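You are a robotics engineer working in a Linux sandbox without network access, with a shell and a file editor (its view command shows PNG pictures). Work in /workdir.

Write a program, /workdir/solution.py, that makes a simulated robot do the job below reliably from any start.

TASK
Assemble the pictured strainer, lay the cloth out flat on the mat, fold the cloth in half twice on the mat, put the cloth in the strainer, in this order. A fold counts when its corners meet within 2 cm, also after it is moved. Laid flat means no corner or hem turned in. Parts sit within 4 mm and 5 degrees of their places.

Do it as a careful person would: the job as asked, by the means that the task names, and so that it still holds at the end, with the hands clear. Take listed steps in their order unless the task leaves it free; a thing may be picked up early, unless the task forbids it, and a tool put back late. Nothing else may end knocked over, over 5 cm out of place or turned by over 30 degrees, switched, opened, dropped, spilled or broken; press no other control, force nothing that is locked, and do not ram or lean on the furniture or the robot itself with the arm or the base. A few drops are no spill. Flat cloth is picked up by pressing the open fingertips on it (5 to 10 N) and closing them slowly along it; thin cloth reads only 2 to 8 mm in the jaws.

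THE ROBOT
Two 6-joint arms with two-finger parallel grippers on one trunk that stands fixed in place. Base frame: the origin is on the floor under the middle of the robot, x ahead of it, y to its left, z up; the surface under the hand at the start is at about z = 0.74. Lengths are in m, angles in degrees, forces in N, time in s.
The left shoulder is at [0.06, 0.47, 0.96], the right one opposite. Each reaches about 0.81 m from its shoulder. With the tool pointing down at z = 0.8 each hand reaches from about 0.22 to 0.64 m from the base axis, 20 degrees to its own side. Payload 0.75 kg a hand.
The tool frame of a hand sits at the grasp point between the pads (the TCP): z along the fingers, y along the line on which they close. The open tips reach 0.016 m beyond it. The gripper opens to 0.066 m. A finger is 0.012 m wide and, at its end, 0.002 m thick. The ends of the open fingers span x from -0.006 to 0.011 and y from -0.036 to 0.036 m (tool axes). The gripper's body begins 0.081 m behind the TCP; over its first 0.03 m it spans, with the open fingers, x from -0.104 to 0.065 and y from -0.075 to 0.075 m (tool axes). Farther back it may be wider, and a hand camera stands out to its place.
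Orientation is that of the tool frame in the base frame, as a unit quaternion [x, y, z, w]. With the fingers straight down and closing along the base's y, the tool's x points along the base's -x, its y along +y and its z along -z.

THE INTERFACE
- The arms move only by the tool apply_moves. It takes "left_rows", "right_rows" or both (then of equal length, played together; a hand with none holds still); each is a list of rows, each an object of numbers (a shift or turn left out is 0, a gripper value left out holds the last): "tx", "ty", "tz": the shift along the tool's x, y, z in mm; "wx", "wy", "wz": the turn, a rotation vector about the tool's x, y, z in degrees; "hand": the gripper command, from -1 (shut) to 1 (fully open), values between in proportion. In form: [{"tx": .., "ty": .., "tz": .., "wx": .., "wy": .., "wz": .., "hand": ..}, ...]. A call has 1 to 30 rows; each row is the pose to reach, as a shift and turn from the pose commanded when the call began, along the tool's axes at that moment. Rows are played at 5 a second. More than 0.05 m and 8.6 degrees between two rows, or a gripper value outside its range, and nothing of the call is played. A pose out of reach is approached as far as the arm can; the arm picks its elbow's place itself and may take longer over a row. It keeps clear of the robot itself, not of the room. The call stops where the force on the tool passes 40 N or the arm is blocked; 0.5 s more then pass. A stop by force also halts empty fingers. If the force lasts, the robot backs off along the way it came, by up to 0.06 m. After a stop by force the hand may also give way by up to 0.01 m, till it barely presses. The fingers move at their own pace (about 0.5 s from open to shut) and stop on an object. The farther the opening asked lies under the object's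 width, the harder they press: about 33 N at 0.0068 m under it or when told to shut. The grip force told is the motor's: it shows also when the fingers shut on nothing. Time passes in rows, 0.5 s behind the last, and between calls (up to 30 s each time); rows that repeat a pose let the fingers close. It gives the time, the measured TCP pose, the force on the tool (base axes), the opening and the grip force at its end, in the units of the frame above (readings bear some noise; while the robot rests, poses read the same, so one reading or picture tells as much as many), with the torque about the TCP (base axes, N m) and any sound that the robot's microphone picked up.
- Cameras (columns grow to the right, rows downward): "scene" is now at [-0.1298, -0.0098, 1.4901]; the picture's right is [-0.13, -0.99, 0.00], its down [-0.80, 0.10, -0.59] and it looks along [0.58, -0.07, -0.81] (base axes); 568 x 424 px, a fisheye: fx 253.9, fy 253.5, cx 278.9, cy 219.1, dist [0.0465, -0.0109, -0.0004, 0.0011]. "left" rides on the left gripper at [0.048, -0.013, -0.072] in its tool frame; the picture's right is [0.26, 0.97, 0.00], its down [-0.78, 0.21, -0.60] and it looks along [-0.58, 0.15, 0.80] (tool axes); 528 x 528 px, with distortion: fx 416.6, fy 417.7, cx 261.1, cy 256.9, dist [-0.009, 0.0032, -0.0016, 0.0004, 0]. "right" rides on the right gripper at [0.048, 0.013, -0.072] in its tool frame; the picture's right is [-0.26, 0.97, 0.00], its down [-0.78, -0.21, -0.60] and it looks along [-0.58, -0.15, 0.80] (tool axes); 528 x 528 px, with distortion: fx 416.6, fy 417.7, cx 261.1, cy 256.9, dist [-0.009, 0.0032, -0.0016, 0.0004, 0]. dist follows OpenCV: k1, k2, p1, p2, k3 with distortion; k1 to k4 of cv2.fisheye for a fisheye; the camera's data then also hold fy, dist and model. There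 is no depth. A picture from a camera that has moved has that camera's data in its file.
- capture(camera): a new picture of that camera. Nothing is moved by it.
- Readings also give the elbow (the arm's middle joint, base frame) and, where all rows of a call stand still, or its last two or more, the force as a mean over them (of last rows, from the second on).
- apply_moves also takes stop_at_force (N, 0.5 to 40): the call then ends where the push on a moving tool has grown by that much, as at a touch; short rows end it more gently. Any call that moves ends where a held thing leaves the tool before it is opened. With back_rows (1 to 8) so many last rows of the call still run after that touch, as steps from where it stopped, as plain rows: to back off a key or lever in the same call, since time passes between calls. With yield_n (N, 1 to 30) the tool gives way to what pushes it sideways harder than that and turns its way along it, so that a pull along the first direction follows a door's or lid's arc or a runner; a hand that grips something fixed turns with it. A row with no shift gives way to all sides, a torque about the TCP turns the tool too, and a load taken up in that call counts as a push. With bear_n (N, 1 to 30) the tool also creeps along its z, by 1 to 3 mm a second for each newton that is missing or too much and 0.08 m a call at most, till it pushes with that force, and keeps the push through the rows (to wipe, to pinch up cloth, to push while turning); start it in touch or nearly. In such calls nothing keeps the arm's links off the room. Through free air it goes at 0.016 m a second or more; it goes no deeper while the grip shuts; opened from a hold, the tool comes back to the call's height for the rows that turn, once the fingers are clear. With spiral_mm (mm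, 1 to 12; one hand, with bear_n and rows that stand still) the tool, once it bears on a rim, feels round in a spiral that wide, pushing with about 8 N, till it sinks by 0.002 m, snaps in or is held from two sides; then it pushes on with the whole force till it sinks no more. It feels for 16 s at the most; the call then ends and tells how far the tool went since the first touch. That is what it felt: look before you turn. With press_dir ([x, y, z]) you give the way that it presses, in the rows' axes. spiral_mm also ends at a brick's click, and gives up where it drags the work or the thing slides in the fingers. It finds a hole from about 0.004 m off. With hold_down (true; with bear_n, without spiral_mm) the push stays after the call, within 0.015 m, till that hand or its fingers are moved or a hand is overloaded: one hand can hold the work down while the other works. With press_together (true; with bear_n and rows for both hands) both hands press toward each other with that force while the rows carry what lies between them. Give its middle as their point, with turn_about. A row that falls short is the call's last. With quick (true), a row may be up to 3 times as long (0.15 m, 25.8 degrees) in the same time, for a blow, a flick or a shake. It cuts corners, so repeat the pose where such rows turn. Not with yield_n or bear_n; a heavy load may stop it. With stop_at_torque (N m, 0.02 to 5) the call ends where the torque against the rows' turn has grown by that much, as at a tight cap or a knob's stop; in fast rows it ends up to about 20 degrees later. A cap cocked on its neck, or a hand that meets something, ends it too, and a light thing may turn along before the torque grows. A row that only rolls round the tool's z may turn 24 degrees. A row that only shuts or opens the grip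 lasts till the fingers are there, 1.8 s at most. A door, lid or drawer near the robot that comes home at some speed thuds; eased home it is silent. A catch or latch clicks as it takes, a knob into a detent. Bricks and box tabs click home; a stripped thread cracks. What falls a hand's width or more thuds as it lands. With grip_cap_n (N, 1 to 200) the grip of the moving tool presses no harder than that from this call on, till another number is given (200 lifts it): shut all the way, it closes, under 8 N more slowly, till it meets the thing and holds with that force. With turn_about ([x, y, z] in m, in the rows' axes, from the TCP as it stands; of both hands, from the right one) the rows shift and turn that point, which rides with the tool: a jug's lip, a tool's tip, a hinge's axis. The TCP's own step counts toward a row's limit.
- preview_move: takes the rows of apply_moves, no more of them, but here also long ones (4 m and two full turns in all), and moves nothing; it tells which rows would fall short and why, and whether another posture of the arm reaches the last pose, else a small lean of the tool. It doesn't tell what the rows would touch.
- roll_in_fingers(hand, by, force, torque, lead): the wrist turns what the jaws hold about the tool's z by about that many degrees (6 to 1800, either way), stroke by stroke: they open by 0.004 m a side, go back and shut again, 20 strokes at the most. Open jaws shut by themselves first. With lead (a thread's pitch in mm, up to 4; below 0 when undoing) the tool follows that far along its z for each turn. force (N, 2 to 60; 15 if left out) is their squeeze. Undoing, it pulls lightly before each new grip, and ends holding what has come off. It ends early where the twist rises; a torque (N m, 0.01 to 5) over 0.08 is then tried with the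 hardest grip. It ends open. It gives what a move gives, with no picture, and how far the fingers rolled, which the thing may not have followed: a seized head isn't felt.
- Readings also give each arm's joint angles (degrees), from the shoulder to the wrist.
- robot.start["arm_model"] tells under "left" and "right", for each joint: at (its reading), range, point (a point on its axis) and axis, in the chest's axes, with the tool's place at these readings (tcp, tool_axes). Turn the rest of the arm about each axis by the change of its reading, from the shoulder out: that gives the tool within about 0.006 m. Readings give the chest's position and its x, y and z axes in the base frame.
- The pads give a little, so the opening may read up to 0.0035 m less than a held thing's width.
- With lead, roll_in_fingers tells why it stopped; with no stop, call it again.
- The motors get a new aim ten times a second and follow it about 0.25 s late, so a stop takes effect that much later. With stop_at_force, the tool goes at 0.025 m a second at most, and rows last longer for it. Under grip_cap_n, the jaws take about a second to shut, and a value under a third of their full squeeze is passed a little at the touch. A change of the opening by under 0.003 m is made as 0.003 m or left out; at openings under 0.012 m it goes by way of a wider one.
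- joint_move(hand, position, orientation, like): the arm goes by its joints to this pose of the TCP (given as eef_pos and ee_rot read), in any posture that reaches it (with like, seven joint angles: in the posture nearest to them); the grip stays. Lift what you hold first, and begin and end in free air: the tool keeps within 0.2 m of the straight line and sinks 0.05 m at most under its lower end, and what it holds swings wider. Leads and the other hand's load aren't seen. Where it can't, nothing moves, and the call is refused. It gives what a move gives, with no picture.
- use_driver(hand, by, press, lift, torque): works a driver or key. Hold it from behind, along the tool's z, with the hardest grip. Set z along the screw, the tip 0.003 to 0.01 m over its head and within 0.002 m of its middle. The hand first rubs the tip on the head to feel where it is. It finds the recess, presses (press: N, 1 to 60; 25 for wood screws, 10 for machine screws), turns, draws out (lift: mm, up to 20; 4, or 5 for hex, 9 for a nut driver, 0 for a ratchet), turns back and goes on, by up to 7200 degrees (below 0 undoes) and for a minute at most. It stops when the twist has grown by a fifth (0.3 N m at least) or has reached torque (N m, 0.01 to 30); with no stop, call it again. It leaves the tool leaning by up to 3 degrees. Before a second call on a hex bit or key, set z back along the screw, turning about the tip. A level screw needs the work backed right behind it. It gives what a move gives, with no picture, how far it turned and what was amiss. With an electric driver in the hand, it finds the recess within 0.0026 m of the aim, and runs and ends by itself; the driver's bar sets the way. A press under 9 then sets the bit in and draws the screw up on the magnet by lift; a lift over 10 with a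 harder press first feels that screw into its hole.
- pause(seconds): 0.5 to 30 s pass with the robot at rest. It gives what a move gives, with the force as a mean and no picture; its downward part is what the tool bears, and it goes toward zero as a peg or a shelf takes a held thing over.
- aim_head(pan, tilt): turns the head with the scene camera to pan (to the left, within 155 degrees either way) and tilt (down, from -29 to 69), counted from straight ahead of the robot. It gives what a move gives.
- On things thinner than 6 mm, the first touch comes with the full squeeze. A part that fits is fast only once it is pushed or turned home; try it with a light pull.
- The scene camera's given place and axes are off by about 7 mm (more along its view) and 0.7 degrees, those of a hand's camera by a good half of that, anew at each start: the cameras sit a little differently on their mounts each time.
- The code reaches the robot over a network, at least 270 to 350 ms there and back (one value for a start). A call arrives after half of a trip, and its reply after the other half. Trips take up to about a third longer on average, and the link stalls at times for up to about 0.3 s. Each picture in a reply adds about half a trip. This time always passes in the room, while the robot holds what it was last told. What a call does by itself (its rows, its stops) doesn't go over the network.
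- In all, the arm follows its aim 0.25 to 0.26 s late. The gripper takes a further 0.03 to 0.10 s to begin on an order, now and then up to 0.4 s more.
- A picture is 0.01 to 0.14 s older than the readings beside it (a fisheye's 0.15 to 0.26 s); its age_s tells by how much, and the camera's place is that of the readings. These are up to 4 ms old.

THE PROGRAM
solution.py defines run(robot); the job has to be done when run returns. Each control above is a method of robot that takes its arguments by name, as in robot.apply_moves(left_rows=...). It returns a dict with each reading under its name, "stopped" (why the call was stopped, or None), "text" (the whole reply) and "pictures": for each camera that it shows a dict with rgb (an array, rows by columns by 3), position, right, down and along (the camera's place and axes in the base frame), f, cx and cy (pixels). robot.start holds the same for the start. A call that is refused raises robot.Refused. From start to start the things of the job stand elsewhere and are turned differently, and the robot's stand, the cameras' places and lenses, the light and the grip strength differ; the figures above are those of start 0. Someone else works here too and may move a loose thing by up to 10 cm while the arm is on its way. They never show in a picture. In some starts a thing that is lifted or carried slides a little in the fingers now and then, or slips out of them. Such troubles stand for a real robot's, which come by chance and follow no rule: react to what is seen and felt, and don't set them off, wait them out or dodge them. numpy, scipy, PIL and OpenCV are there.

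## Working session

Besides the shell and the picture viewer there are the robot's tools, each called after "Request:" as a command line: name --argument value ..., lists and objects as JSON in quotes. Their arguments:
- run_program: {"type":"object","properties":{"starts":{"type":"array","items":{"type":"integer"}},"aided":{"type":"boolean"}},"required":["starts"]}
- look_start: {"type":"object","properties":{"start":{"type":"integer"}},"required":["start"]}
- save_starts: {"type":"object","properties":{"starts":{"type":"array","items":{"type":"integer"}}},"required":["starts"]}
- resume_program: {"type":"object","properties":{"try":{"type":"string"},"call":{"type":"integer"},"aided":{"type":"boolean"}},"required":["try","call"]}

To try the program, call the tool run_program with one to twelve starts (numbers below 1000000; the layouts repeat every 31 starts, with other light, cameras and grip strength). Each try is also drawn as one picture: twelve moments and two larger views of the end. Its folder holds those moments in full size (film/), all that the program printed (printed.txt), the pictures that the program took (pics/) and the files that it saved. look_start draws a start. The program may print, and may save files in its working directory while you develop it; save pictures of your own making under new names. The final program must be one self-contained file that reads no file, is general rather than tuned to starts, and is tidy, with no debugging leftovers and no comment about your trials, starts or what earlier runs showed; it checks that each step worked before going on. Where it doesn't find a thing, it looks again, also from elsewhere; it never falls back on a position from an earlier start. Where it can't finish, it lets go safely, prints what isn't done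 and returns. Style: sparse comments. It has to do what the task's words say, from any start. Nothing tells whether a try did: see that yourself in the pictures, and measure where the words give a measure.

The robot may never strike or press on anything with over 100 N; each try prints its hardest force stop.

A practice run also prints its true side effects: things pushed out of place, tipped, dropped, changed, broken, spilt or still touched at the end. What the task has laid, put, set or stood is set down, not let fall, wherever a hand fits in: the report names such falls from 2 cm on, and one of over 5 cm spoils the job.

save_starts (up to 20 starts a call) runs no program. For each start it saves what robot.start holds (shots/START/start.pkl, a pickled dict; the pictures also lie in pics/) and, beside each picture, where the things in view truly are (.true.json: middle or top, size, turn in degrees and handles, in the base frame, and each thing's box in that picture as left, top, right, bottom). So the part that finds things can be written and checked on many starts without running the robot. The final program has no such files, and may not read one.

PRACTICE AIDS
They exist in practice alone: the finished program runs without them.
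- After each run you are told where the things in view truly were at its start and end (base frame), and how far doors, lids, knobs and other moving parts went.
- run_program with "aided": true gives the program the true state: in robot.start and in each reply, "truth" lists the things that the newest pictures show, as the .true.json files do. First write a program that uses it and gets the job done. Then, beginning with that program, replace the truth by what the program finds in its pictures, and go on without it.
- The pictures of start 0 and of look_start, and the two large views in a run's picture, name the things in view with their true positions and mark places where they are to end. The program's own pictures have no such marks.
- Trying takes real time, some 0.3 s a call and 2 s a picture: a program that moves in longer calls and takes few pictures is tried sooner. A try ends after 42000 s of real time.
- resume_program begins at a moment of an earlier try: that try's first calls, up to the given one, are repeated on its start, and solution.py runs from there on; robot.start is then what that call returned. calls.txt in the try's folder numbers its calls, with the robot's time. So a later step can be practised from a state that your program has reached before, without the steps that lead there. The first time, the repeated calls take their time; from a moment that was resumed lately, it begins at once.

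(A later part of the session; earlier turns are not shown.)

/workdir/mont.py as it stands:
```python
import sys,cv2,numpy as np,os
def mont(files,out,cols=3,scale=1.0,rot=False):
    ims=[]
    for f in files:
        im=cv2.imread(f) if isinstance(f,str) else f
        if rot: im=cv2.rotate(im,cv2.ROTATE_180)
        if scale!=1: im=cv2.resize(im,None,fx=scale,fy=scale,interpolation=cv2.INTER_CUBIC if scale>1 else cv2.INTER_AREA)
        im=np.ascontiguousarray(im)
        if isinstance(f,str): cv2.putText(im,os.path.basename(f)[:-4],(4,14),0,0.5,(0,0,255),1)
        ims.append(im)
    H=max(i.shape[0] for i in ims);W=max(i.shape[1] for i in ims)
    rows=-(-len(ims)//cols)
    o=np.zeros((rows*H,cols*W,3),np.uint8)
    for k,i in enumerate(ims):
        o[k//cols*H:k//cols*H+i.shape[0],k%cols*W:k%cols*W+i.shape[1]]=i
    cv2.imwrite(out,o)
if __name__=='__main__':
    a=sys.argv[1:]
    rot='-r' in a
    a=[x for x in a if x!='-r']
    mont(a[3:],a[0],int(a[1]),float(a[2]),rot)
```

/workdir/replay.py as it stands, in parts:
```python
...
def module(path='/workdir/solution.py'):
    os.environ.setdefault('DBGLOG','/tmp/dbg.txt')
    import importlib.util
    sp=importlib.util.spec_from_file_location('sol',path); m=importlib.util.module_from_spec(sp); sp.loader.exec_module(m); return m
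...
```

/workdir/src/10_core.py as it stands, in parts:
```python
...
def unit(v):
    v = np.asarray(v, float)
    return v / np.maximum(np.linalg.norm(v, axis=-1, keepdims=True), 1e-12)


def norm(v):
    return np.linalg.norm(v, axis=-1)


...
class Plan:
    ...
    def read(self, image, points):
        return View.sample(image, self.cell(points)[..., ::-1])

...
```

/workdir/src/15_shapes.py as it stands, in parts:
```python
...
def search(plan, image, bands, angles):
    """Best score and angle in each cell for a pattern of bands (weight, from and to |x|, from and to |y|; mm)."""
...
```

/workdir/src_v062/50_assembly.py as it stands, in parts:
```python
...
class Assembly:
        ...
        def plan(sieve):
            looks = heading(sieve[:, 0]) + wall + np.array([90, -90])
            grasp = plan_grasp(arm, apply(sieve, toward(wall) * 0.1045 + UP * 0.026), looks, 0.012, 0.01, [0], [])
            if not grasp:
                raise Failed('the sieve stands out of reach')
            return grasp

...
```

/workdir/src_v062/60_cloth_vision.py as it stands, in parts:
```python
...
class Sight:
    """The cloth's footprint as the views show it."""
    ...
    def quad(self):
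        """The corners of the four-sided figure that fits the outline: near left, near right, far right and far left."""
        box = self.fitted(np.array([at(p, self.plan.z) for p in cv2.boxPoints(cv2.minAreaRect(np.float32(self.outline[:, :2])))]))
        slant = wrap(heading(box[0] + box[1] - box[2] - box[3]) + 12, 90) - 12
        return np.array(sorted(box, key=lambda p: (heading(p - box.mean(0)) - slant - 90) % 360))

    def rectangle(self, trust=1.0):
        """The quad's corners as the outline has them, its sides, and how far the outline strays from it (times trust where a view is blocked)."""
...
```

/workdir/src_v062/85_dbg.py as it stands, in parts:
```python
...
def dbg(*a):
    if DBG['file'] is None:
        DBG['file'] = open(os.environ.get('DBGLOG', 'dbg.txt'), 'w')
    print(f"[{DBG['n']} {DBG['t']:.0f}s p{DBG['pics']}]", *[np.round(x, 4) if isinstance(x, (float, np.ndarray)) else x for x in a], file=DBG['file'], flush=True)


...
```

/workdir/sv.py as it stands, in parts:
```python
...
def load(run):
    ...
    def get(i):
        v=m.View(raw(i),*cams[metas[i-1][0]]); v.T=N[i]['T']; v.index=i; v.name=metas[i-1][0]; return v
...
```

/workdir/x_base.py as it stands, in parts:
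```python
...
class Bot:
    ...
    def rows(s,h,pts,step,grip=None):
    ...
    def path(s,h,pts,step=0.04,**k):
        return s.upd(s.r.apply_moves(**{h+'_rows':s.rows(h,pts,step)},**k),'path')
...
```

```bash
cd /workdir && cat an74.py; python3 an74.py 058 059 060 061 062 | tail -50; cat an78.py; cat dd.sh
```

```text
"""far corners before and after the pressing: height and shortfall from the ideal square on the near corners"""
import sys,glob,numpy as np,re
from an62 import num
np.set_printoptions(suppress=True,precision=0,linewidth=220,formatter={'float':lambda x:'%3.0f'%x})
for run in sys.argv[1:]:
  for d in sorted(glob.glob(f'runs/{run}_start*'),key=lambda s:int(s.split('start')[1])):
    try: L=open(d+'/dbg.txt').read().split('\n')
    except: continue
    idx=[i for i,l in enumerate(L) if '] FLAT' in l]
    if not idx: continue
    i0=max(k for k in range(idx[0]) if '] STATE' in L[k]); out=[]
    pin=[l for l in L[:i0] if '] pinched' in l]
    n=len([l for l in L[:i0] if '] STATE' in l])
    for l in [L[i0]]+[l for l in L[i0:idx[0]] if 'SQUARED' in l][:1]+[L[idx[0]]]:
        c=np.array(num(l.split('top')[1])[1:13]).reshape(4,3); m=c.mean(0)
        c=np.array(sorted(c,key=lambda p:(np.degrees(np.arctan2(*(p-m)[1::-1]))-90)%360))
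        s=np.linalg.norm(c[:,:2]-np.roll(c,-1,0)[:,:2],axis=1)
        out+=['| z',c[:,2],s-275]
    print(d[5:].replace('_start',':').ljust(8),n,len(pin),*out,re.findall(r"', (0\.\d+)",pin[-1]),pin[-1][-8:])
058:62   4 7 | z [  1  10  16   3] [ -1 -22 -17  -1] | z [  1   9  15   1] [  0 -16 -14   2] | z [  1   9  15   1] [  0 -16 -14   2] ['0.0026', '0.0026'] [32, 32]
058:63   3 7 | z [  2   1  12  15] [  0  -5  -1 -19] | z [  1   1   6  16] [  2   2   1 -12] | z [  1   1   6  16] [  2   2   1 -12] ['0.002', '0.002'] [32, 32]
058:64   4 9 | z [  1   6  16  16] [  1 -23  -2 -13] | z [  1   4  16   9] [  1 -14  -2  -4] | z [  1   5  10   9] [  2  -7  -8  -2] ['0.0022', '0.0022'] [32, 32]
058:65   3 5 | z [  3   5  14   2] [ -9 -13  -7  -2] | z [  2   4  13   2] [ -1  -9  -7  -1] | z [  2   4  13   2] [ -1  -9  -7  -1] ['0.0081', '0.0021'] [32, 32]
058:66   2 7 | z [ 10  14  20   1] [-13 -36  -9 -11] | z [  9  14  20   1] [-12 -31  -7 -10] | z [ 10  14  17   1] [ -6 -22  -2  -5] ['0.0016', '0.0022'] [32, 32]
058:67   3 8 | z [ 10   8  16  13] [ -5 -10  -9  -5] | z [  5   8  14   4] [  0  -5  -2   1] | z [  5   8  14   4] [  1  -4  -1   2] ['0.0022', '0.0022'] [32, 32]
058:69   2 6 | z [  2   5  14  16] [  2  -7  -5 -17] | z [  1   5  10  16] [  2  -2   0  -9] | z [  1   5  10  16] [  2  -2   0  -9] ['0.0023', '0.0021'] [32, 32]
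058:71   3 5 | z [  5   1  20  11] [  1 -11  -8  -5] | z [  5   1  11   7] [  1  -4  -3  -2] | z [  5   1  11   7] [  1  -4  -3  -2] ['0.0065', '0.0022'] [32, 32]
058:73   4 13 | z [  1   1   9  16] [  2  -6 -18 -29] | z [  1   1   4  18] [  2   0  -4 -12] | z [  1   1   4  18] [  2   0  -4 -12] ['0.0024', '0.0018'] [32, 32]
058:75   2 5 | z [  2   1  15  14] [ -2  -7  -5 -16] | z [  1   1   9  14] [  0  -1  -2  -8] | z [  2   1   8  14] [  1  -1  -1  -7] ['0.0021', '0.0021'] [32, 32]
059:93   2 4 | z [  8   1   3   1] [ -7  -8  -9  -7] | z [  4   1   2   1] [ -1  -1  -4  -2] | z [  4   1   2   1] [ -2  -1  -2   0] ['0.0019', '0.0022'] [32, 32]
059:94   4 13 | z [  1  11  16  16] [-12 -29  -3 -20] | z [  1  12  12  15] [ -5 -12  -1  -9] | z [  1  12  12  15] [ -5 -12  -1  -9] ['0.0022', '0.0022'] [32, 32]
059:95   2 5 | z [  2   1  14  15] [  3 -15  -7 -15] | z [  2   1  12  15] [  3  -6  -6 -13] | z [  2   1  12  15] [  3  -6  -6 -13] ['0.002', '0.002'] [32, 32]
059:99   2 6 | z [  1   6  15  16] [ -2 -11   0 -17] | z [  1   4  11  16] [  2  -1   1 -12] | z [  1   4  11  16] [  2  -1   1 -12] ['0.0021', '0.0022'] [32, 32]
059:100  7 14 | z [  1   2  15  15] [  1 -21  -6 -12] | z [  1   1  15  12] [  1 -14  -1  -6] | z [  1   1  15  12] [  1 -14  -1  -6] ['0.0022', '0.0058'] [40, 40]
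059:101  3 7 | z [  5   1  13  12] [ -2  -7  -5 -10] | z [  5   1  10  10] [  0  -3  -4  -6] | z [  5   1  10  10] [  0  -3  -4  -6] ['0.0018', '0.0022'] [32, 32]
059:103  2 5 | z [  2   1   9  15] [ -2  -4  -4 -19] | z [  3   2   5  15] [ -2  -1  -2 -13] | z [  3   2   5  15] [ -2  -1  -2 -13] ['0.0021', '0.0021'] [32, 32]
059:105  3 4 | z [  7   1   3  14] [  0   0  -4 -12] | z [  6   1   2  12] [  1   0  -3  -5] | z [  6   1   2  12] [  1   0  -3  -5] ['0.0021', '0.0018'] [32, 32]
059:107  4 7 | z [  1   2  12  16] [  1 -13 -12 -18] | z [  1   2  12  13] [  2  -9  -6  -5] | z [  1   2  12  13] [  2  -9  -6  -5] ['0.0062', '0.0065'] [40, 40]
059:108  2 6 | z [  5   1  15  14] [ -1  -9  -3  -8] | z [  2   1  10  11] [  1   0   1  -2] | z [  2   1  10  11] [  1   0   1  -2] ['0.0022', '0.0022'] [32, 32]
060:124  2 5 | z [  1   1   9  21] [ -5  -8  -7 -24] | z [  1   1   5  19] [ -3  -6  -5 -10] | z [  1   1   5  16] [ -2  -2  -1  -5] ['0.0027', '0.0023'] [32, 32]
060:125  2 5 | z [  1   3  14  15] [ -3  -9  -5 -13] | z [  1   5   9  11] [  2   0  -1  -4] | z [  1   5   9  11] [  2   0  -1  -4] ['0.0023', '0.0023'] [32, 32]
060:126  2 6 | z [  5   4  15   1] [  1 -13 -10  -3] | z [  3   4  11   1] [  2  -4  -6   1] | z [  3   4  11   1] [  2  -4  -6   1] ['0.0021', '0.0021'] [32, 32]
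060:127  6 16 | z [  3   1  16  13] [  0  -6  -3 -21] | z [  2   1  11  14] [  0  -1  -2 -17] | z [  2   1  11  14] [  0  -1  -2 -17] ['0.0022', '0.0022'] [32, 32]
060:128  2 6 | z [  1   1   5  14] [  1  -1  -6 -15] | z [  1   1   4  14] [  3   2  -4 -12] | z [  1   1   4  14] [  3   2  -4 -12] ['0.0023', '0.0015'] [32, 32]
060:129  4 9 | z [  5   1  16  15] [  0 -14  -5 -11] | z [  4   1  12  12] [  1  -6  -2  -5] | z [  4   1  12  12] [  1  -6  -2  -5] ['0.0022', '0.0022'] [32, 32]
060:130  5 16 | z [  1   7  13  14] [-20 -14  -8 -31] | z [  1   5  10  14] [-15  -8  -6 -24] | z [  1   5  10  14] [-15  -8  -6 -24] ['0.0023', '0.0023'] [32, 32]
060:132  3 8 | z [  1   4   1  12] [  1   1  -5  -4] | z [  1   4   1   7] [  2   2  -4  -1] | z [  1   4   1   7] [  2   2  -4  -1] ['0.0022', '0.0018'] [32, 32]
060:133  2 6 | z [  5  10  12   1] [  1  -7 -14  -4] | z [  4   9   7   1] [  2  -2  -7  -1] | z [  4   9   7   1] [  2  -2  -7  -1] ['0.0019', '0.0022'] [32, 32]
060:136  3 11 | z [ 13   5  16  10] [ -1 -18  -4  -9] | z [ 13   4  14   5] [ -0  -9   1  -6] | z [ 13   4  14   5] [ -0  -9   1  -6] ['0.0021', '0.0021'] [32, 32]
061:155  4 12 | z [  1   1  10  13] [  2 -19 -17 -12] | z [  1   1   8   7] [  3 -11 -12  -5] | z [  1   1   9   7] [  2 -10  -9  -5] ['0.0015', '0.0065'] [32, 32]
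061:156  5 11 | z [  1  10  18   1] [ -0 -26  -7  -2] | z [  1  10  18   1] [ -2 -28  -6  -3] | z [  1   7  19   1] [  0 -20  -5   0] ['0.0016', '0.0022'] [32, 32]
061:157  2 5 | z [  1   1  14   8] [ -2 -10  -9  -4] | z [  1   1  14   6] [ -1  -9  -9  -3] | z [  1   1  14   6] [ -1  -9  -9  -3] ['0.0019', '0.0022'] [32, 32]
061:158  6 18 | z [  2   7  18  11] [  1 -20  -4  -9] | z [  1   4  12  10] [  1  -5  -4  -7] | z [  1   4  12  10] [  1  -5  -4  -7] ['0.0022', '0.0019'] [32, 32]
061:159  2 5 | z [  1   1  14   1] [  1 -14  -8  -3] | z [  1   1  12   1] [  2  -5  -5   1] | z [  1   1  12   1] [  2  -4  -2   1] ['0.0019', '0.0023'] [32, 32]
061:160  3 5 | z [  4   6  14  10] [  0 -16  -3  -6] | z [  4   5  12   6] [  1  -9   0  -1] | z [  4   5  12   6] [  1  -9   0  -1] ['0.0053', '0.0022'] [32, 32]
061:164  3 7 | z [ 12   3   6   1] [ -5  -7  -6  -3] | z [ 15   2   1   1] [ -4  -3  -2  -3] | z [ 15   2   1   1] [ -4  -3  -2  -3] ['0.0022', '0.0022'] [32, 32]
061:166  2 4 | z [  1   1  15  15] [  0 -10  -6 -17] | z [  1   1  10  14] [  2  -1  -2 -11] | z [  1   1  10  14] [  2  -1  -2 -11] ['0.0024', '0.0024'] [32, 32]
062:161  4 16 | z [  1   7   3   1] [ -8  -3  -7  -3] | z [  1   5   3   1] [ -3   0  -4  -1] | z [  1   6   3   1] [ -4  -2  -3  -1] ['0.0017', '0.0017'] [32, 32]
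062:162  3 7 | z [  4   2  13  21] [-11 -26 -30 -18] | z [  4   1  17   6] [ -5  -9  -7  -3] | z [  4   1  16   6] [ -7  -5  -4  -3] ['0.0023', '0.0015'] [32, 32]
062:165  2 5 | z [ 13   3  14  12] [ -8 -14  -3  -7] | z [ 14   2  12   9] [ -7  -5   2  -1] | z [ 14   2  12   9] [ -7  -5   2  -1] ['0.0018', '0.0024'] [32, 32]
062:167  2 5 | z [  3   3   2   1] [  2  -2  -4   0] | z [  3   2   1   1] [  3   3   2   3] | z [  3   2   1   1] [  3   3   2   3] ['0.0015', '0.0016'] [32, 32]
062:168  2 6 | z [  5   1  19  16] [  0 -11  -3 -18] | z [  3   1  13  14] [  1  -1   0  -9] | z [  3   1  13  14] [  1  -1   0  -9] ['0.0022', '0.0022'] [32, 32]
062:170  3 9 | z [  1   1  14  16] [ -1 -15  -5 -15] | z [  1   1  14   8] [  1  -9   1  -4] | z [  1   1  14   8] [  1  -9   1  -4] ['0.0023', '0.002'] [32, 32]
062:187  2 5 | z [  2   4   3  15] [ -2  -4 -10 -16] | z [  2   4   1  14] [ -3  -1 -11  -8] | z [  2   4   1  14] [ -3  -1 -11  -8] ['0.0022', '0.002'] [32, 32]
"""close crops of the far corners at FLAT, both cameras"""
import sv,sys,re,numpy as np,cv2
from mont import mont
m=sv.m; ims=[]
for run in sys.argv[1:]:
    run=run.replace(':','_start')
    l=[l for l in open(f'runs/{run}/dbg.txt') if '] FLAT' in l][0]; p=int(re.search(r' p(\d+)\]',l)[1])
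    mat,get,S=sv.load(run); i,vs,centre,c=[s for s in S if s[0]==p][-1]
    c=np.array(sorted(c,key=lambda q:-q[0])[:2]); c=c[np.argsort(-c[:,1])]
    for q in c:
        for j in vs:
            v=get(j); plan=m.Plan(m.at(q,m.MAT_TOP+0.002),0.04,0.04,0.0004)
            im=np.ascontiguousarray(np.uint8(np.clip(plan.map(v,v.rgb)[0],0,255))[::-1,::-1,::-1])
            u=v.land(v.own_rays(v.project(q[None])),m.MAT_TOP+0.002)[0]; k=plan.shape[0]-1-plan.cell(u)
            cv2.circle(im,(int(k[1]),int(k[0])),2,(255,0,0),-1)
            cv2.putText(im,f'{run[9:]} {v.name[0]} z{(q[2]-m.MAT_TOP)*1000:.0f}',(2,14),0,0.5,(0,0,255),1); ims.append(im)
mont(ims,'v/a.png',8,0.95)
python3 build.py src/90_main.py && (timeout 570 python3 dry8.py -0.05 0 "$@" > /tmp/d1.txt 2>&1 & DBGLOG=/tmp/dbg2.txt timeout 570 python3 dry8.py 0.05 0.1 "$@" > /tmp/d2.txt 2>&1; wait; cat /tmp/d1.txt /tmp/d2.txt | cut -c1-170)
```

```bash
cd /workdir && cat sv.py; cat src/10_core.py | sed -n 1,213p
```

```text
"""Offline access to the Sights of a run: sights(run) -> list of (pic index, views, centre, true corners)"""
import replay,pickle,numpy as np,cv2,sys,os
from pv import pics
m=replay.module()
def load(run):
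    start,calls,notes=pickle.load(open(f'/workdir/runs/{run}/log.pkl','rb'))
    P=pics(run); metas=[(c,p) for call in calls if not isinstance(call[2],str) for c,p in call[2]['pictures'].items()]
    N={k['index']:k for t,n,k in notes if t=='view'}
    def raw(i):
        p=dict(metas[i-1][1]); p['rgb']=cv2.imread(P[i-1])[...,::-1].copy(); return p
    cache=f'/workdir/runs/{run}/cal.pkl'
    for t,n,k in notes:
        if t=='cal': pickle.dump((k['mat'],k['cams'],k['true_mat']),open(cache,'wb'))
    if not os.path.exists(cache):
        dbg=m.dbg; m.dbg=lambda *a:None; m.DBG['pics']=0
        rec=m.Recorder(replay.Fake('/workdir/runs/'+run)); rig=m.Rig(rec); mat=m.calibrate(rig); m.dbg=dbg
        pickle.dump((mat,{a.name:(a.balance,a.fingers) for a in rig.arms}|{'scene':(rig.scene_balance,None)},np.array(m.truth('mat')[0]['top']) if m.truth('mat') else None),open(cache,'wb'))
    mat,cams,true_mat=pickle.load(open(cache,'rb'))
    def get(i):
        v=m.View(raw(i),*cams[metas[i-1][0]]); v.T=N[i]['T']; v.index=i; v.name=metas[i-1][0]; return v
    out=[]
    for t,n,k in notes:
        if t=='sight':
            c=m.apply(mat,np.array(k['cloth'][0]['own_corners'])-true_mat) if k['cloth'] else None
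            out.append((k['views'][-1] if k['views'] else 0,k['views'],k['centre'],c))
    return mat,get,out
def mosaic(views,plan):
    best=np.zeros(plan.shape); im=np.zeros(plan.shape+(3,),np.float32)
    for v in views:
        rgb,dark,seen=plan.map(v,v.rgb,v.dark); q=seen*(dark<0.5)*(v.eye[2]-plan.z)/m.norm(plan.points-v.eye)**2
        if not best.any(): q=q*10
        im[q>best]=rgb[q>best]; best=np.maximum(best,q)
    return np.ascontiguousarray(np.uint8(np.clip(im,0,255))[...,::-1])
def draw(views,centre,c,label,half=0.22,extra=None):
    plan=m.Plan(m.at(centre,m.MAT_TOP),half,half,0.001); im=mosaic(views,plan)
    pt=lambda p:tuple(int(x) for x in np.round(plan.cell(p))[::-1])
    if extra: extra(im,pt)
    im=np.ascontiguousarray(im[::-1,::-1]); pt2=lambda p:tuple(plan.shape[0]-1-x for x in pt(p))
    if c is not None:
        for k,p in enumerate(c): cv2.circle(im,pt2(p),3,(255,0,0),-1); cv2.putText(im,str(k),tuple(np.add(pt2(p),4)),0,0.5,(255,0,0),2)
    cv2.putText(im,label,(4,20),0,0.7,(0,0,255),2); return im
if __name__=='__main__':
    from mont import mont
    ims=[]
    for spec in sys.argv[3:]:
        run,idx=spec.split(':'); mat,get,S=load(run)
        for k in (range(len(S)) if idx=='*' else map(int,idx.split(','))):
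            if k<len(S):
                i,vs,centre,c=S[k]; ims.append(draw([get(j) for j in vs],centre if c is None else (c.max(0)+c.min(0))/2,c,f'{run[4:].replace("start","s")} #{k} p{i}'))
    mont(ims,'/workdir/v/a.png',int(sys.argv[1]),float(sys.argv[2]))
"""Assemble the strainer, lay the cloth flat, fold it twice and put it in the strainer."""
import collections
import contextlib
import functools
import itertools

import cv2
import numpy as np
from scipy.ndimage import map_coordinates, maximum_filter1d
from scipy.spatial.transform import Rotation

TABLE = 0.74
MAT_TOP = TABLE + 0.004
UP = np.array([0.0, 0.0, 1.0])


class Failed(Exception):
    """A step that could not be completed."""


# ---------------------------------------------------------------- geometry

def unit(v):
    v = np.asarray(v, float)
    return v / np.maximum(np.linalg.norm(v, axis=-1, keepdims=True), 1e-12)


def norm(v):
    return np.linalg.norm(v, axis=-1)


def turn(rotvec):
    return cv2.Rodrigues(np.asarray(rotvec, float))[0]


def rotvec(R):
    return Rotation.from_matrix(R).as_rotvec()


def spin(degrees):
    return turn(UP * np.radians(degrees))


def heading(v):
    return np.degrees(np.arctan2(v[1], v[0]))


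def toward(degrees):
    return spin(degrees)[:, 0]


def wrap(degrees, period=360):
    return (degrees + period / 2) % period - period / 2


def at(p, z):
    return np.array([p[0], p[1], z], float)


def pose(p, R=np.eye(3)):
    T = np.eye(4)
    T[:3, :3], T[:3, 3] = R, p
    return T


def apply(T, points):
    return np.asarray(points, float) @ T[:3, :3].T + T[:3, 3]


def inverse(T):
    return pose(-T[:3, :3].T @ T[:3, 3], T[:3, :3].T)


def shifted(T, v):
    return pose(T[:3, 3] + v, T[:3, :3])


def backed(T, distance):
    return shifted(T, -T[:3, 2] * distance)


def nudged(T, x):
    """T shifted by x[:3] and turned about its own origin by x[3:], in base axes."""
    return pose(T[:3, 3] + x[:3], turn(x[3:]) @ T[:3, :3])


def difference(A, B):
    """The nudge that takes B to A."""
    return np.r_[A[:3, 3] - B[:3, 3], rotvec(A[:3, :3] @ B[:3, :3].T)]


def orthonormal(M):
    U, _, V = np.linalg.svd(np.asarray(M, float))
    return U @ V


def tool_down(yaw, lean=0.0, lean_heading=None):
    """Fingers down, the hand camera looking along yaw; the tips then swung by lean toward lean_heading."""
    axis = np.cross(toward(yaw if lean_heading is None else lean_heading), UP)
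    return turn(axis * np.radians(lean)) @ spin(yaw) @ np.diag([-1.0, 1.0, -1.0])


def least_squares(residuals, x, scale=1.0, steps=5):
    """Gauss-Newton with Cauchy weights; x is in units of its prior spread about zero."""
    x = np.array(x, float)
    for _ in range(steps):
        r = residuals(x)
        J = np.stack([(residuals(x + 1e-3 * e) - r) / 1e-3 for e in np.eye(len(x))], 1)
        w = 1 / (1 + (r / scale) ** 2)
        x -= np.linalg.solve(J.T @ (J * w[:, None]) + np.eye(len(x)), J.T @ (w * r) + x)
    return x


def disc(radius):
    size = 2 * int(round(radius)) + 1
    return cv2.getStructuringElement(cv2.MORPH_ELLIPSE, (size, size))


def blur(image, sigma):
    return cv2.GaussianBlur(np.asarray(image, np.float32), (0, 0), sigma)


# ---------------------------------------------------------------- pictures

class View:
    """One picture with its lens, its pose T and colour features."""

    def __init__(self, picture, balance, hidden=None):
        self.raw = np.asarray(picture['rgb'])[..., :3]
        axes = np.array([picture['right'], picture['down'], picture['along']]).T
        self.given = self.T = pose(picture['position'], orthonormal(axes))
        self.f = np.array([picture['f'], picture.get('fy', picture['f'])])
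        self.c = np.array([picture['cx'], picture['cy']])
        self.dist = np.array(picture['dist'], float)
        self.fisheye = picture['model'] == 'fisheye'
        self.hidden = np.zeros(self.raw.shape[:2], bool) if hidden is None else hidden
        self.develop(balance)

    def develop(self, balance):
        self.rgb = self.raw.astype(np.float32) * np.float32(balance)
        logs = np.log(blur(self.rgb, 0.5 if self.fisheye else 0.8) + 4)
        self.red = logs[..., 0] - logs[..., 1]
        self.blue = logs[..., 2] - logs[..., 1]
        self.light = logs[..., 1]
        self.dark = self.raw.max(2) < 55
        self.clipped = np.clip((blur(np.float32(self.raw[..., 0]), 0.8) - 240) / 12, 0, 1)

    @property
    def eye(self):
        return self.T[:3, 3]

    def project(self, points):
        X = (np.asarray(points, float) - self.eye) @ self.T[:3, :3]
        d = self.dist
        if self.fisheye:
            r = np.hypot(X[..., 0], X[..., 1]) + 1e-12
            t = np.arctan2(r, X[..., 2])
            gain = t * np.polyval([d[3], d[2], d[1], d[0], 1], t * t) / r
            return X[..., :2] * gain[..., None] * self.f + self.c
        z = np.maximum(X[..., 2], 1e-3)
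        x, y = X[..., 0] / z, X[..., 1] / z
        r2 = np.minimum(x * x + y * y, 2)
        k = np.polyval([d[4], d[1], d[0], 1], r2)
        u = x * k + 2 * d[2] * x * y + d[3] * (r2 + 2 * x * x)
        v = y * k + 2 * d[3] * x * y + d[2] * (r2 + 2 * y * y)
        return np.stack([u, v], -1) * self.f + self.c

    def own_rays(self, pixels):
        K = np.array([[self.f[0], 0, self.c[0]], [0, self.f[1], self.c[1]], [0, 0, 1]])
        undistort = cv2.fisheye.undistortPoints if self.fisheye else cv2.undistortPoints
        flat = undistort(np.asarray(pixels, float).reshape(-1, 1, 2), K, self.dist).reshape(-1, 2)
        return np.c_[flat, np.ones(len(flat))]

    def land(self, own_rays, z):
        rays = own_rays @ self.T[:3, :3].T
        return self.eye + rays * ((z - self.eye[2]) / rays[:, 2])[:, None]

    @staticmethod
    def sample(image, pixels, outside=0.0):
        return map_coordinates(np.asarray(image, np.float32), [pixels[..., 1], pixels[..., 0]], order=1, cval=outside)


class Plan:
    """A level grid onto which pictures are mapped; rows run along x, columns along y."""

    def __init__(self, centre, half_x, half_y, step):
        self.step = step
        self.origin = np.array([centre[0] - half_x, centre[1] - half_y])
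        self.z = centre[2]
        self.shape = (int(round(2 * half_x / step)) + 1, int(round(2 * half_y / step)) + 1)
        self.points = self.place(np.stack(np.indices(self.shape), -1))

    def place(self, cells):
        xy = self.origin + np.asarray(cells) * self.step
        return np.concatenate([xy, np.full(xy.shape[:-1] + (1,), self.z)], -1)

    def cell(self, points):
        return (np.asarray(points)[..., :2] - self.origin) / self.step

    def map(self, view, *images):
        """The images on the grid, and last where the view sees it."""
        uv = view.project(self.points).astype(np.float32)
        maps = [cv2.remap(np.asarray(i, np.float32), uv, None, cv2.INTER_LINEAR) for i in images + (~view.hidden,)]
        return maps[:-1] + [maps[-1] > 0.99]

    def read(self, image, points):
        return View.sample(image, self.cell(points)[..., ::-1])

    def box(self, mask):
        """Middle, side lengths and heading of the smallest rectangle round the mask."""
        centre, size, angle = cv2.minAreaRect(np.argwhere(mask).astype(np.float32))
        return self.place(centre), np.array(size) * self.step, angle
```

```bash
cd /workdir && python3 build.py src/90_main.py && cat > an81.py <<'EOF'
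"""cache the outlines of every pass: FLAT, strip before fold 2, packet after pat, end"""
import sv,sys,re,glob,pickle,os,numpy as np
m=sv.m; m.dbg=lambda *a:None; m.dbg_sight=lambda s:None
C=pickle.load(open('passes.pkl','rb')) if os.path.exists('passes.pkl') else {}
for run in sys.argv[1:]:
  for d in sorted(glob.glob(f'runs/{run}_start*')):
    try: L=open(d+'/dbg.txt').read().split('\n'); mat,get,S=sv.load(d[5:])
    except Exception as e: continue
    F=[i for i,l in enumerate(L) if '] FLAT' in l]+[len(L)]
    def sight(l):
        p=int(re.search(r' p(\d+)\]',l)[1]); i,vs,centre,c=[s for s in S if s[0]==p][-1]
        s=m.Sight([get(j) for j in vs],centre,mat)
        return dict(p=p,outline=s.outline,quad=s.quad(),area=s.area,c=c,rect=s.rectangle(0.5),w=s.plan.read(s.seen_by_all,s.outline))
    for n,(a,b) in enumerate(zip(F,F[1:])):
        key=d[5:].replace('_start',':')+'abcde'[n]
        if key in C: continue
        P=L[a:b]; e=[i for i,l in enumerate(P) if 'AGAIN' in l]; P=P[:e[0]] if e else P
        r=dict(flat=sight(P[0]))
        Z=[l for l in P if 'Z seen' in l]
        if Z: r['once']=sight(Z[0])
        t=[i for i,l in enumerate(P) if 'Z both' in l]
        if t:
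            r['strip']=sight([l for l in P[:t[-1]] if 'Z seen' in l][-1])
            Z=[l for l in P[t[-1]:] if 'Z seen' in l]
            if len(Z)>1: r['packet']=sight(Z[1])
            h=[i for i,l in enumerate(P) if 'Z hung' in l]
            E=[l for l in P[h[-1]:] if 'Z seen' in l] if h else []
            if E: r['end']=sight(E[-1])
        C[key]=r
    pickle.dump(C,open('passes.pkl','wb'))
print(len(C))
EOF
time python3 an81.py 058 059 060 061 062
```

```text
48
real	2m12.501s
user	1m20.291s
sys	0m56.587s
```

```bash
cd /workdir && cat > an82.py <<'EOF'
import pickle,numpy as np,replay
m=replay.module(); norm,unit=m.norm,m.unit
np.set_printoptions(suppress=True,precision=0,linewidth=250,formatter={'float':lambda x:'%3.0f'%x})
C=pickle.load(open('passes.pkl','rb')); rows=[]
for k,r in C.items():
    f=r['flat']; q=f['quad']; c=f['c']; o=f['outline']
    ids=[np.argmin(norm(c[:,:2]-p[:2])) for p in q]
    if 'once' not in r: continue
    c1=r.get('strip',r['once'])['c']; c0=r['once']['c']
    for name,n,fa in (('L',0,3),('R',1,2)):
        al=unit(q[fa]-q[n]); ideal=q[n]+al*0.277
        gap=norm(o[:,:2]-ideal[:2]).min()
        gq=norm(o[:,:2]-q[fa][:2]).min(); gn=norm(o[:,:2]-q[n][:2]).min()
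        rows.append((k+name,gap*1000,gq*1000,gn*1000,norm(q[fa]-q[n])*1000,norm(c[ids[fa],:2]-ideal[:2])*1000,(c[ids[fa],2]-m.MAT_TOP)*1000,norm(c0[ids[fa]]-c0[ids[n]])*1000,norm((c1[ids[fa]]-c1[ids[n]])[:2])*1000))
rows.sort(key=lambda r:-r[-1])
print('gap, gap to quad, near gap, side, true dist, z, pair after fold 1 (3d), pair before fold 2 (2d)')
for r in rows[:40]: print(r[0].ljust(10),np.array(r[1:]))
A=np.array([r[1:] for r in rows if r[-1]<40]); print(np.round(np.corrcoef(A.T)[-1]*100)); print(np.percentile(A,[10,50,75,90],axis=0))
EOF
python3 an82.py
```

```text
gap, gap to quad, near gap, side, true dist, z, pair after fold 1 (3d), pair before fold 2 (2d)
060:136aL  [  1   2   4 273   5   5  37  35]
058:66aR   [  6   3   8 274  19  17  37  30]
060:136aR  [  1   1   2 280  10  14  23  21]
062:162bR  [  2   1   1 280   4   5  23  20]
062:168bR  [  5   5   1 278  16   9  20  19]
061:156aR  [  8   6   1 275  25  19  26  18]
060:127aL  [  3   5   2 280  18  14  19  17]
060:130aL  [  4   2  11 275  15  14  22  16]
061:155aR  [  9   6   1 273  15   9  17  15]
058:63aL   [  3   1   1 275  17  16  21  14]
062:187bR  [  4   3   2 276  14   4  19  14]
058:66aL   [  3   5  11 281   4   1  15  14]
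058:62aR   [  0   1   6 270  16  15  23  14]
058:64aR   [  8   5   1 274  13  10  19  13]
059:95aL   [  0   1   2 276  15  15  19  13]
059:94aL   [  4   1   3 270  14  15  23  12]
059:94aR   [  5   4   5 276  13  12  21  12]
059:99aL   [  2   2   0 277  15  16  15  12]
061:157aR  [  2   4   2 279  12  14  19  11]
058:65aR   [  1   3   1 273  11  13  18  11]
061:160aR  [  1   3   0 279  11  12  19  10]
060:129aR  [  1   1   1 278  10  12  16  10]
062:170bR  [  5   7   2 280  10   6  13  10]
061:157aL  [  2   1   0 273   8   6  12  10]
060:133aL  [  8   6   3 273  10   1  11  10]
060:126aL  [  6   4   1 273   5   1  11  10]
062:162bL  [  5   3   4 273  16  16  21  10]
059:105aL  [  3   3   1 279  10  12  18   9]
060:130aR  [  0   2   2 275  10  10  14   9]
059:93aL   [  7   5   2 273   6   1   9   9]
062:165bL  [  6   6   5 277  16  16  12   9]
058:75aL   [  2   3   1 277  11  14  13   9]
061:166aL  [  1   1   0 276  14  14  16   9]
059:103aL  [  6   2   0 273  17  15  11   9]
058:69aL   [  1   2   1 280  12  16  19   9]
062:170aR  [  1   1   1 278  12  14  15   9]
062:187aR  [  6   4   3 271   6   1   8   8]
062:161aL  [  3   3   2 277   3   1  16   7]
062:170aL  [  1   1   1 280   6   8   6   7]
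058:67aR   [  2   2   2 281   6  14  18   7]
[ 22  24  25 -28  59  25  84 100]
[[  1   1   0 273   2   1   5   1]
 [  2   2   1 277   7  10  11   6]
 [  4   4   2 280  12  14  17  10]
 [  6   5   4 281  15  16  21  14]]
```

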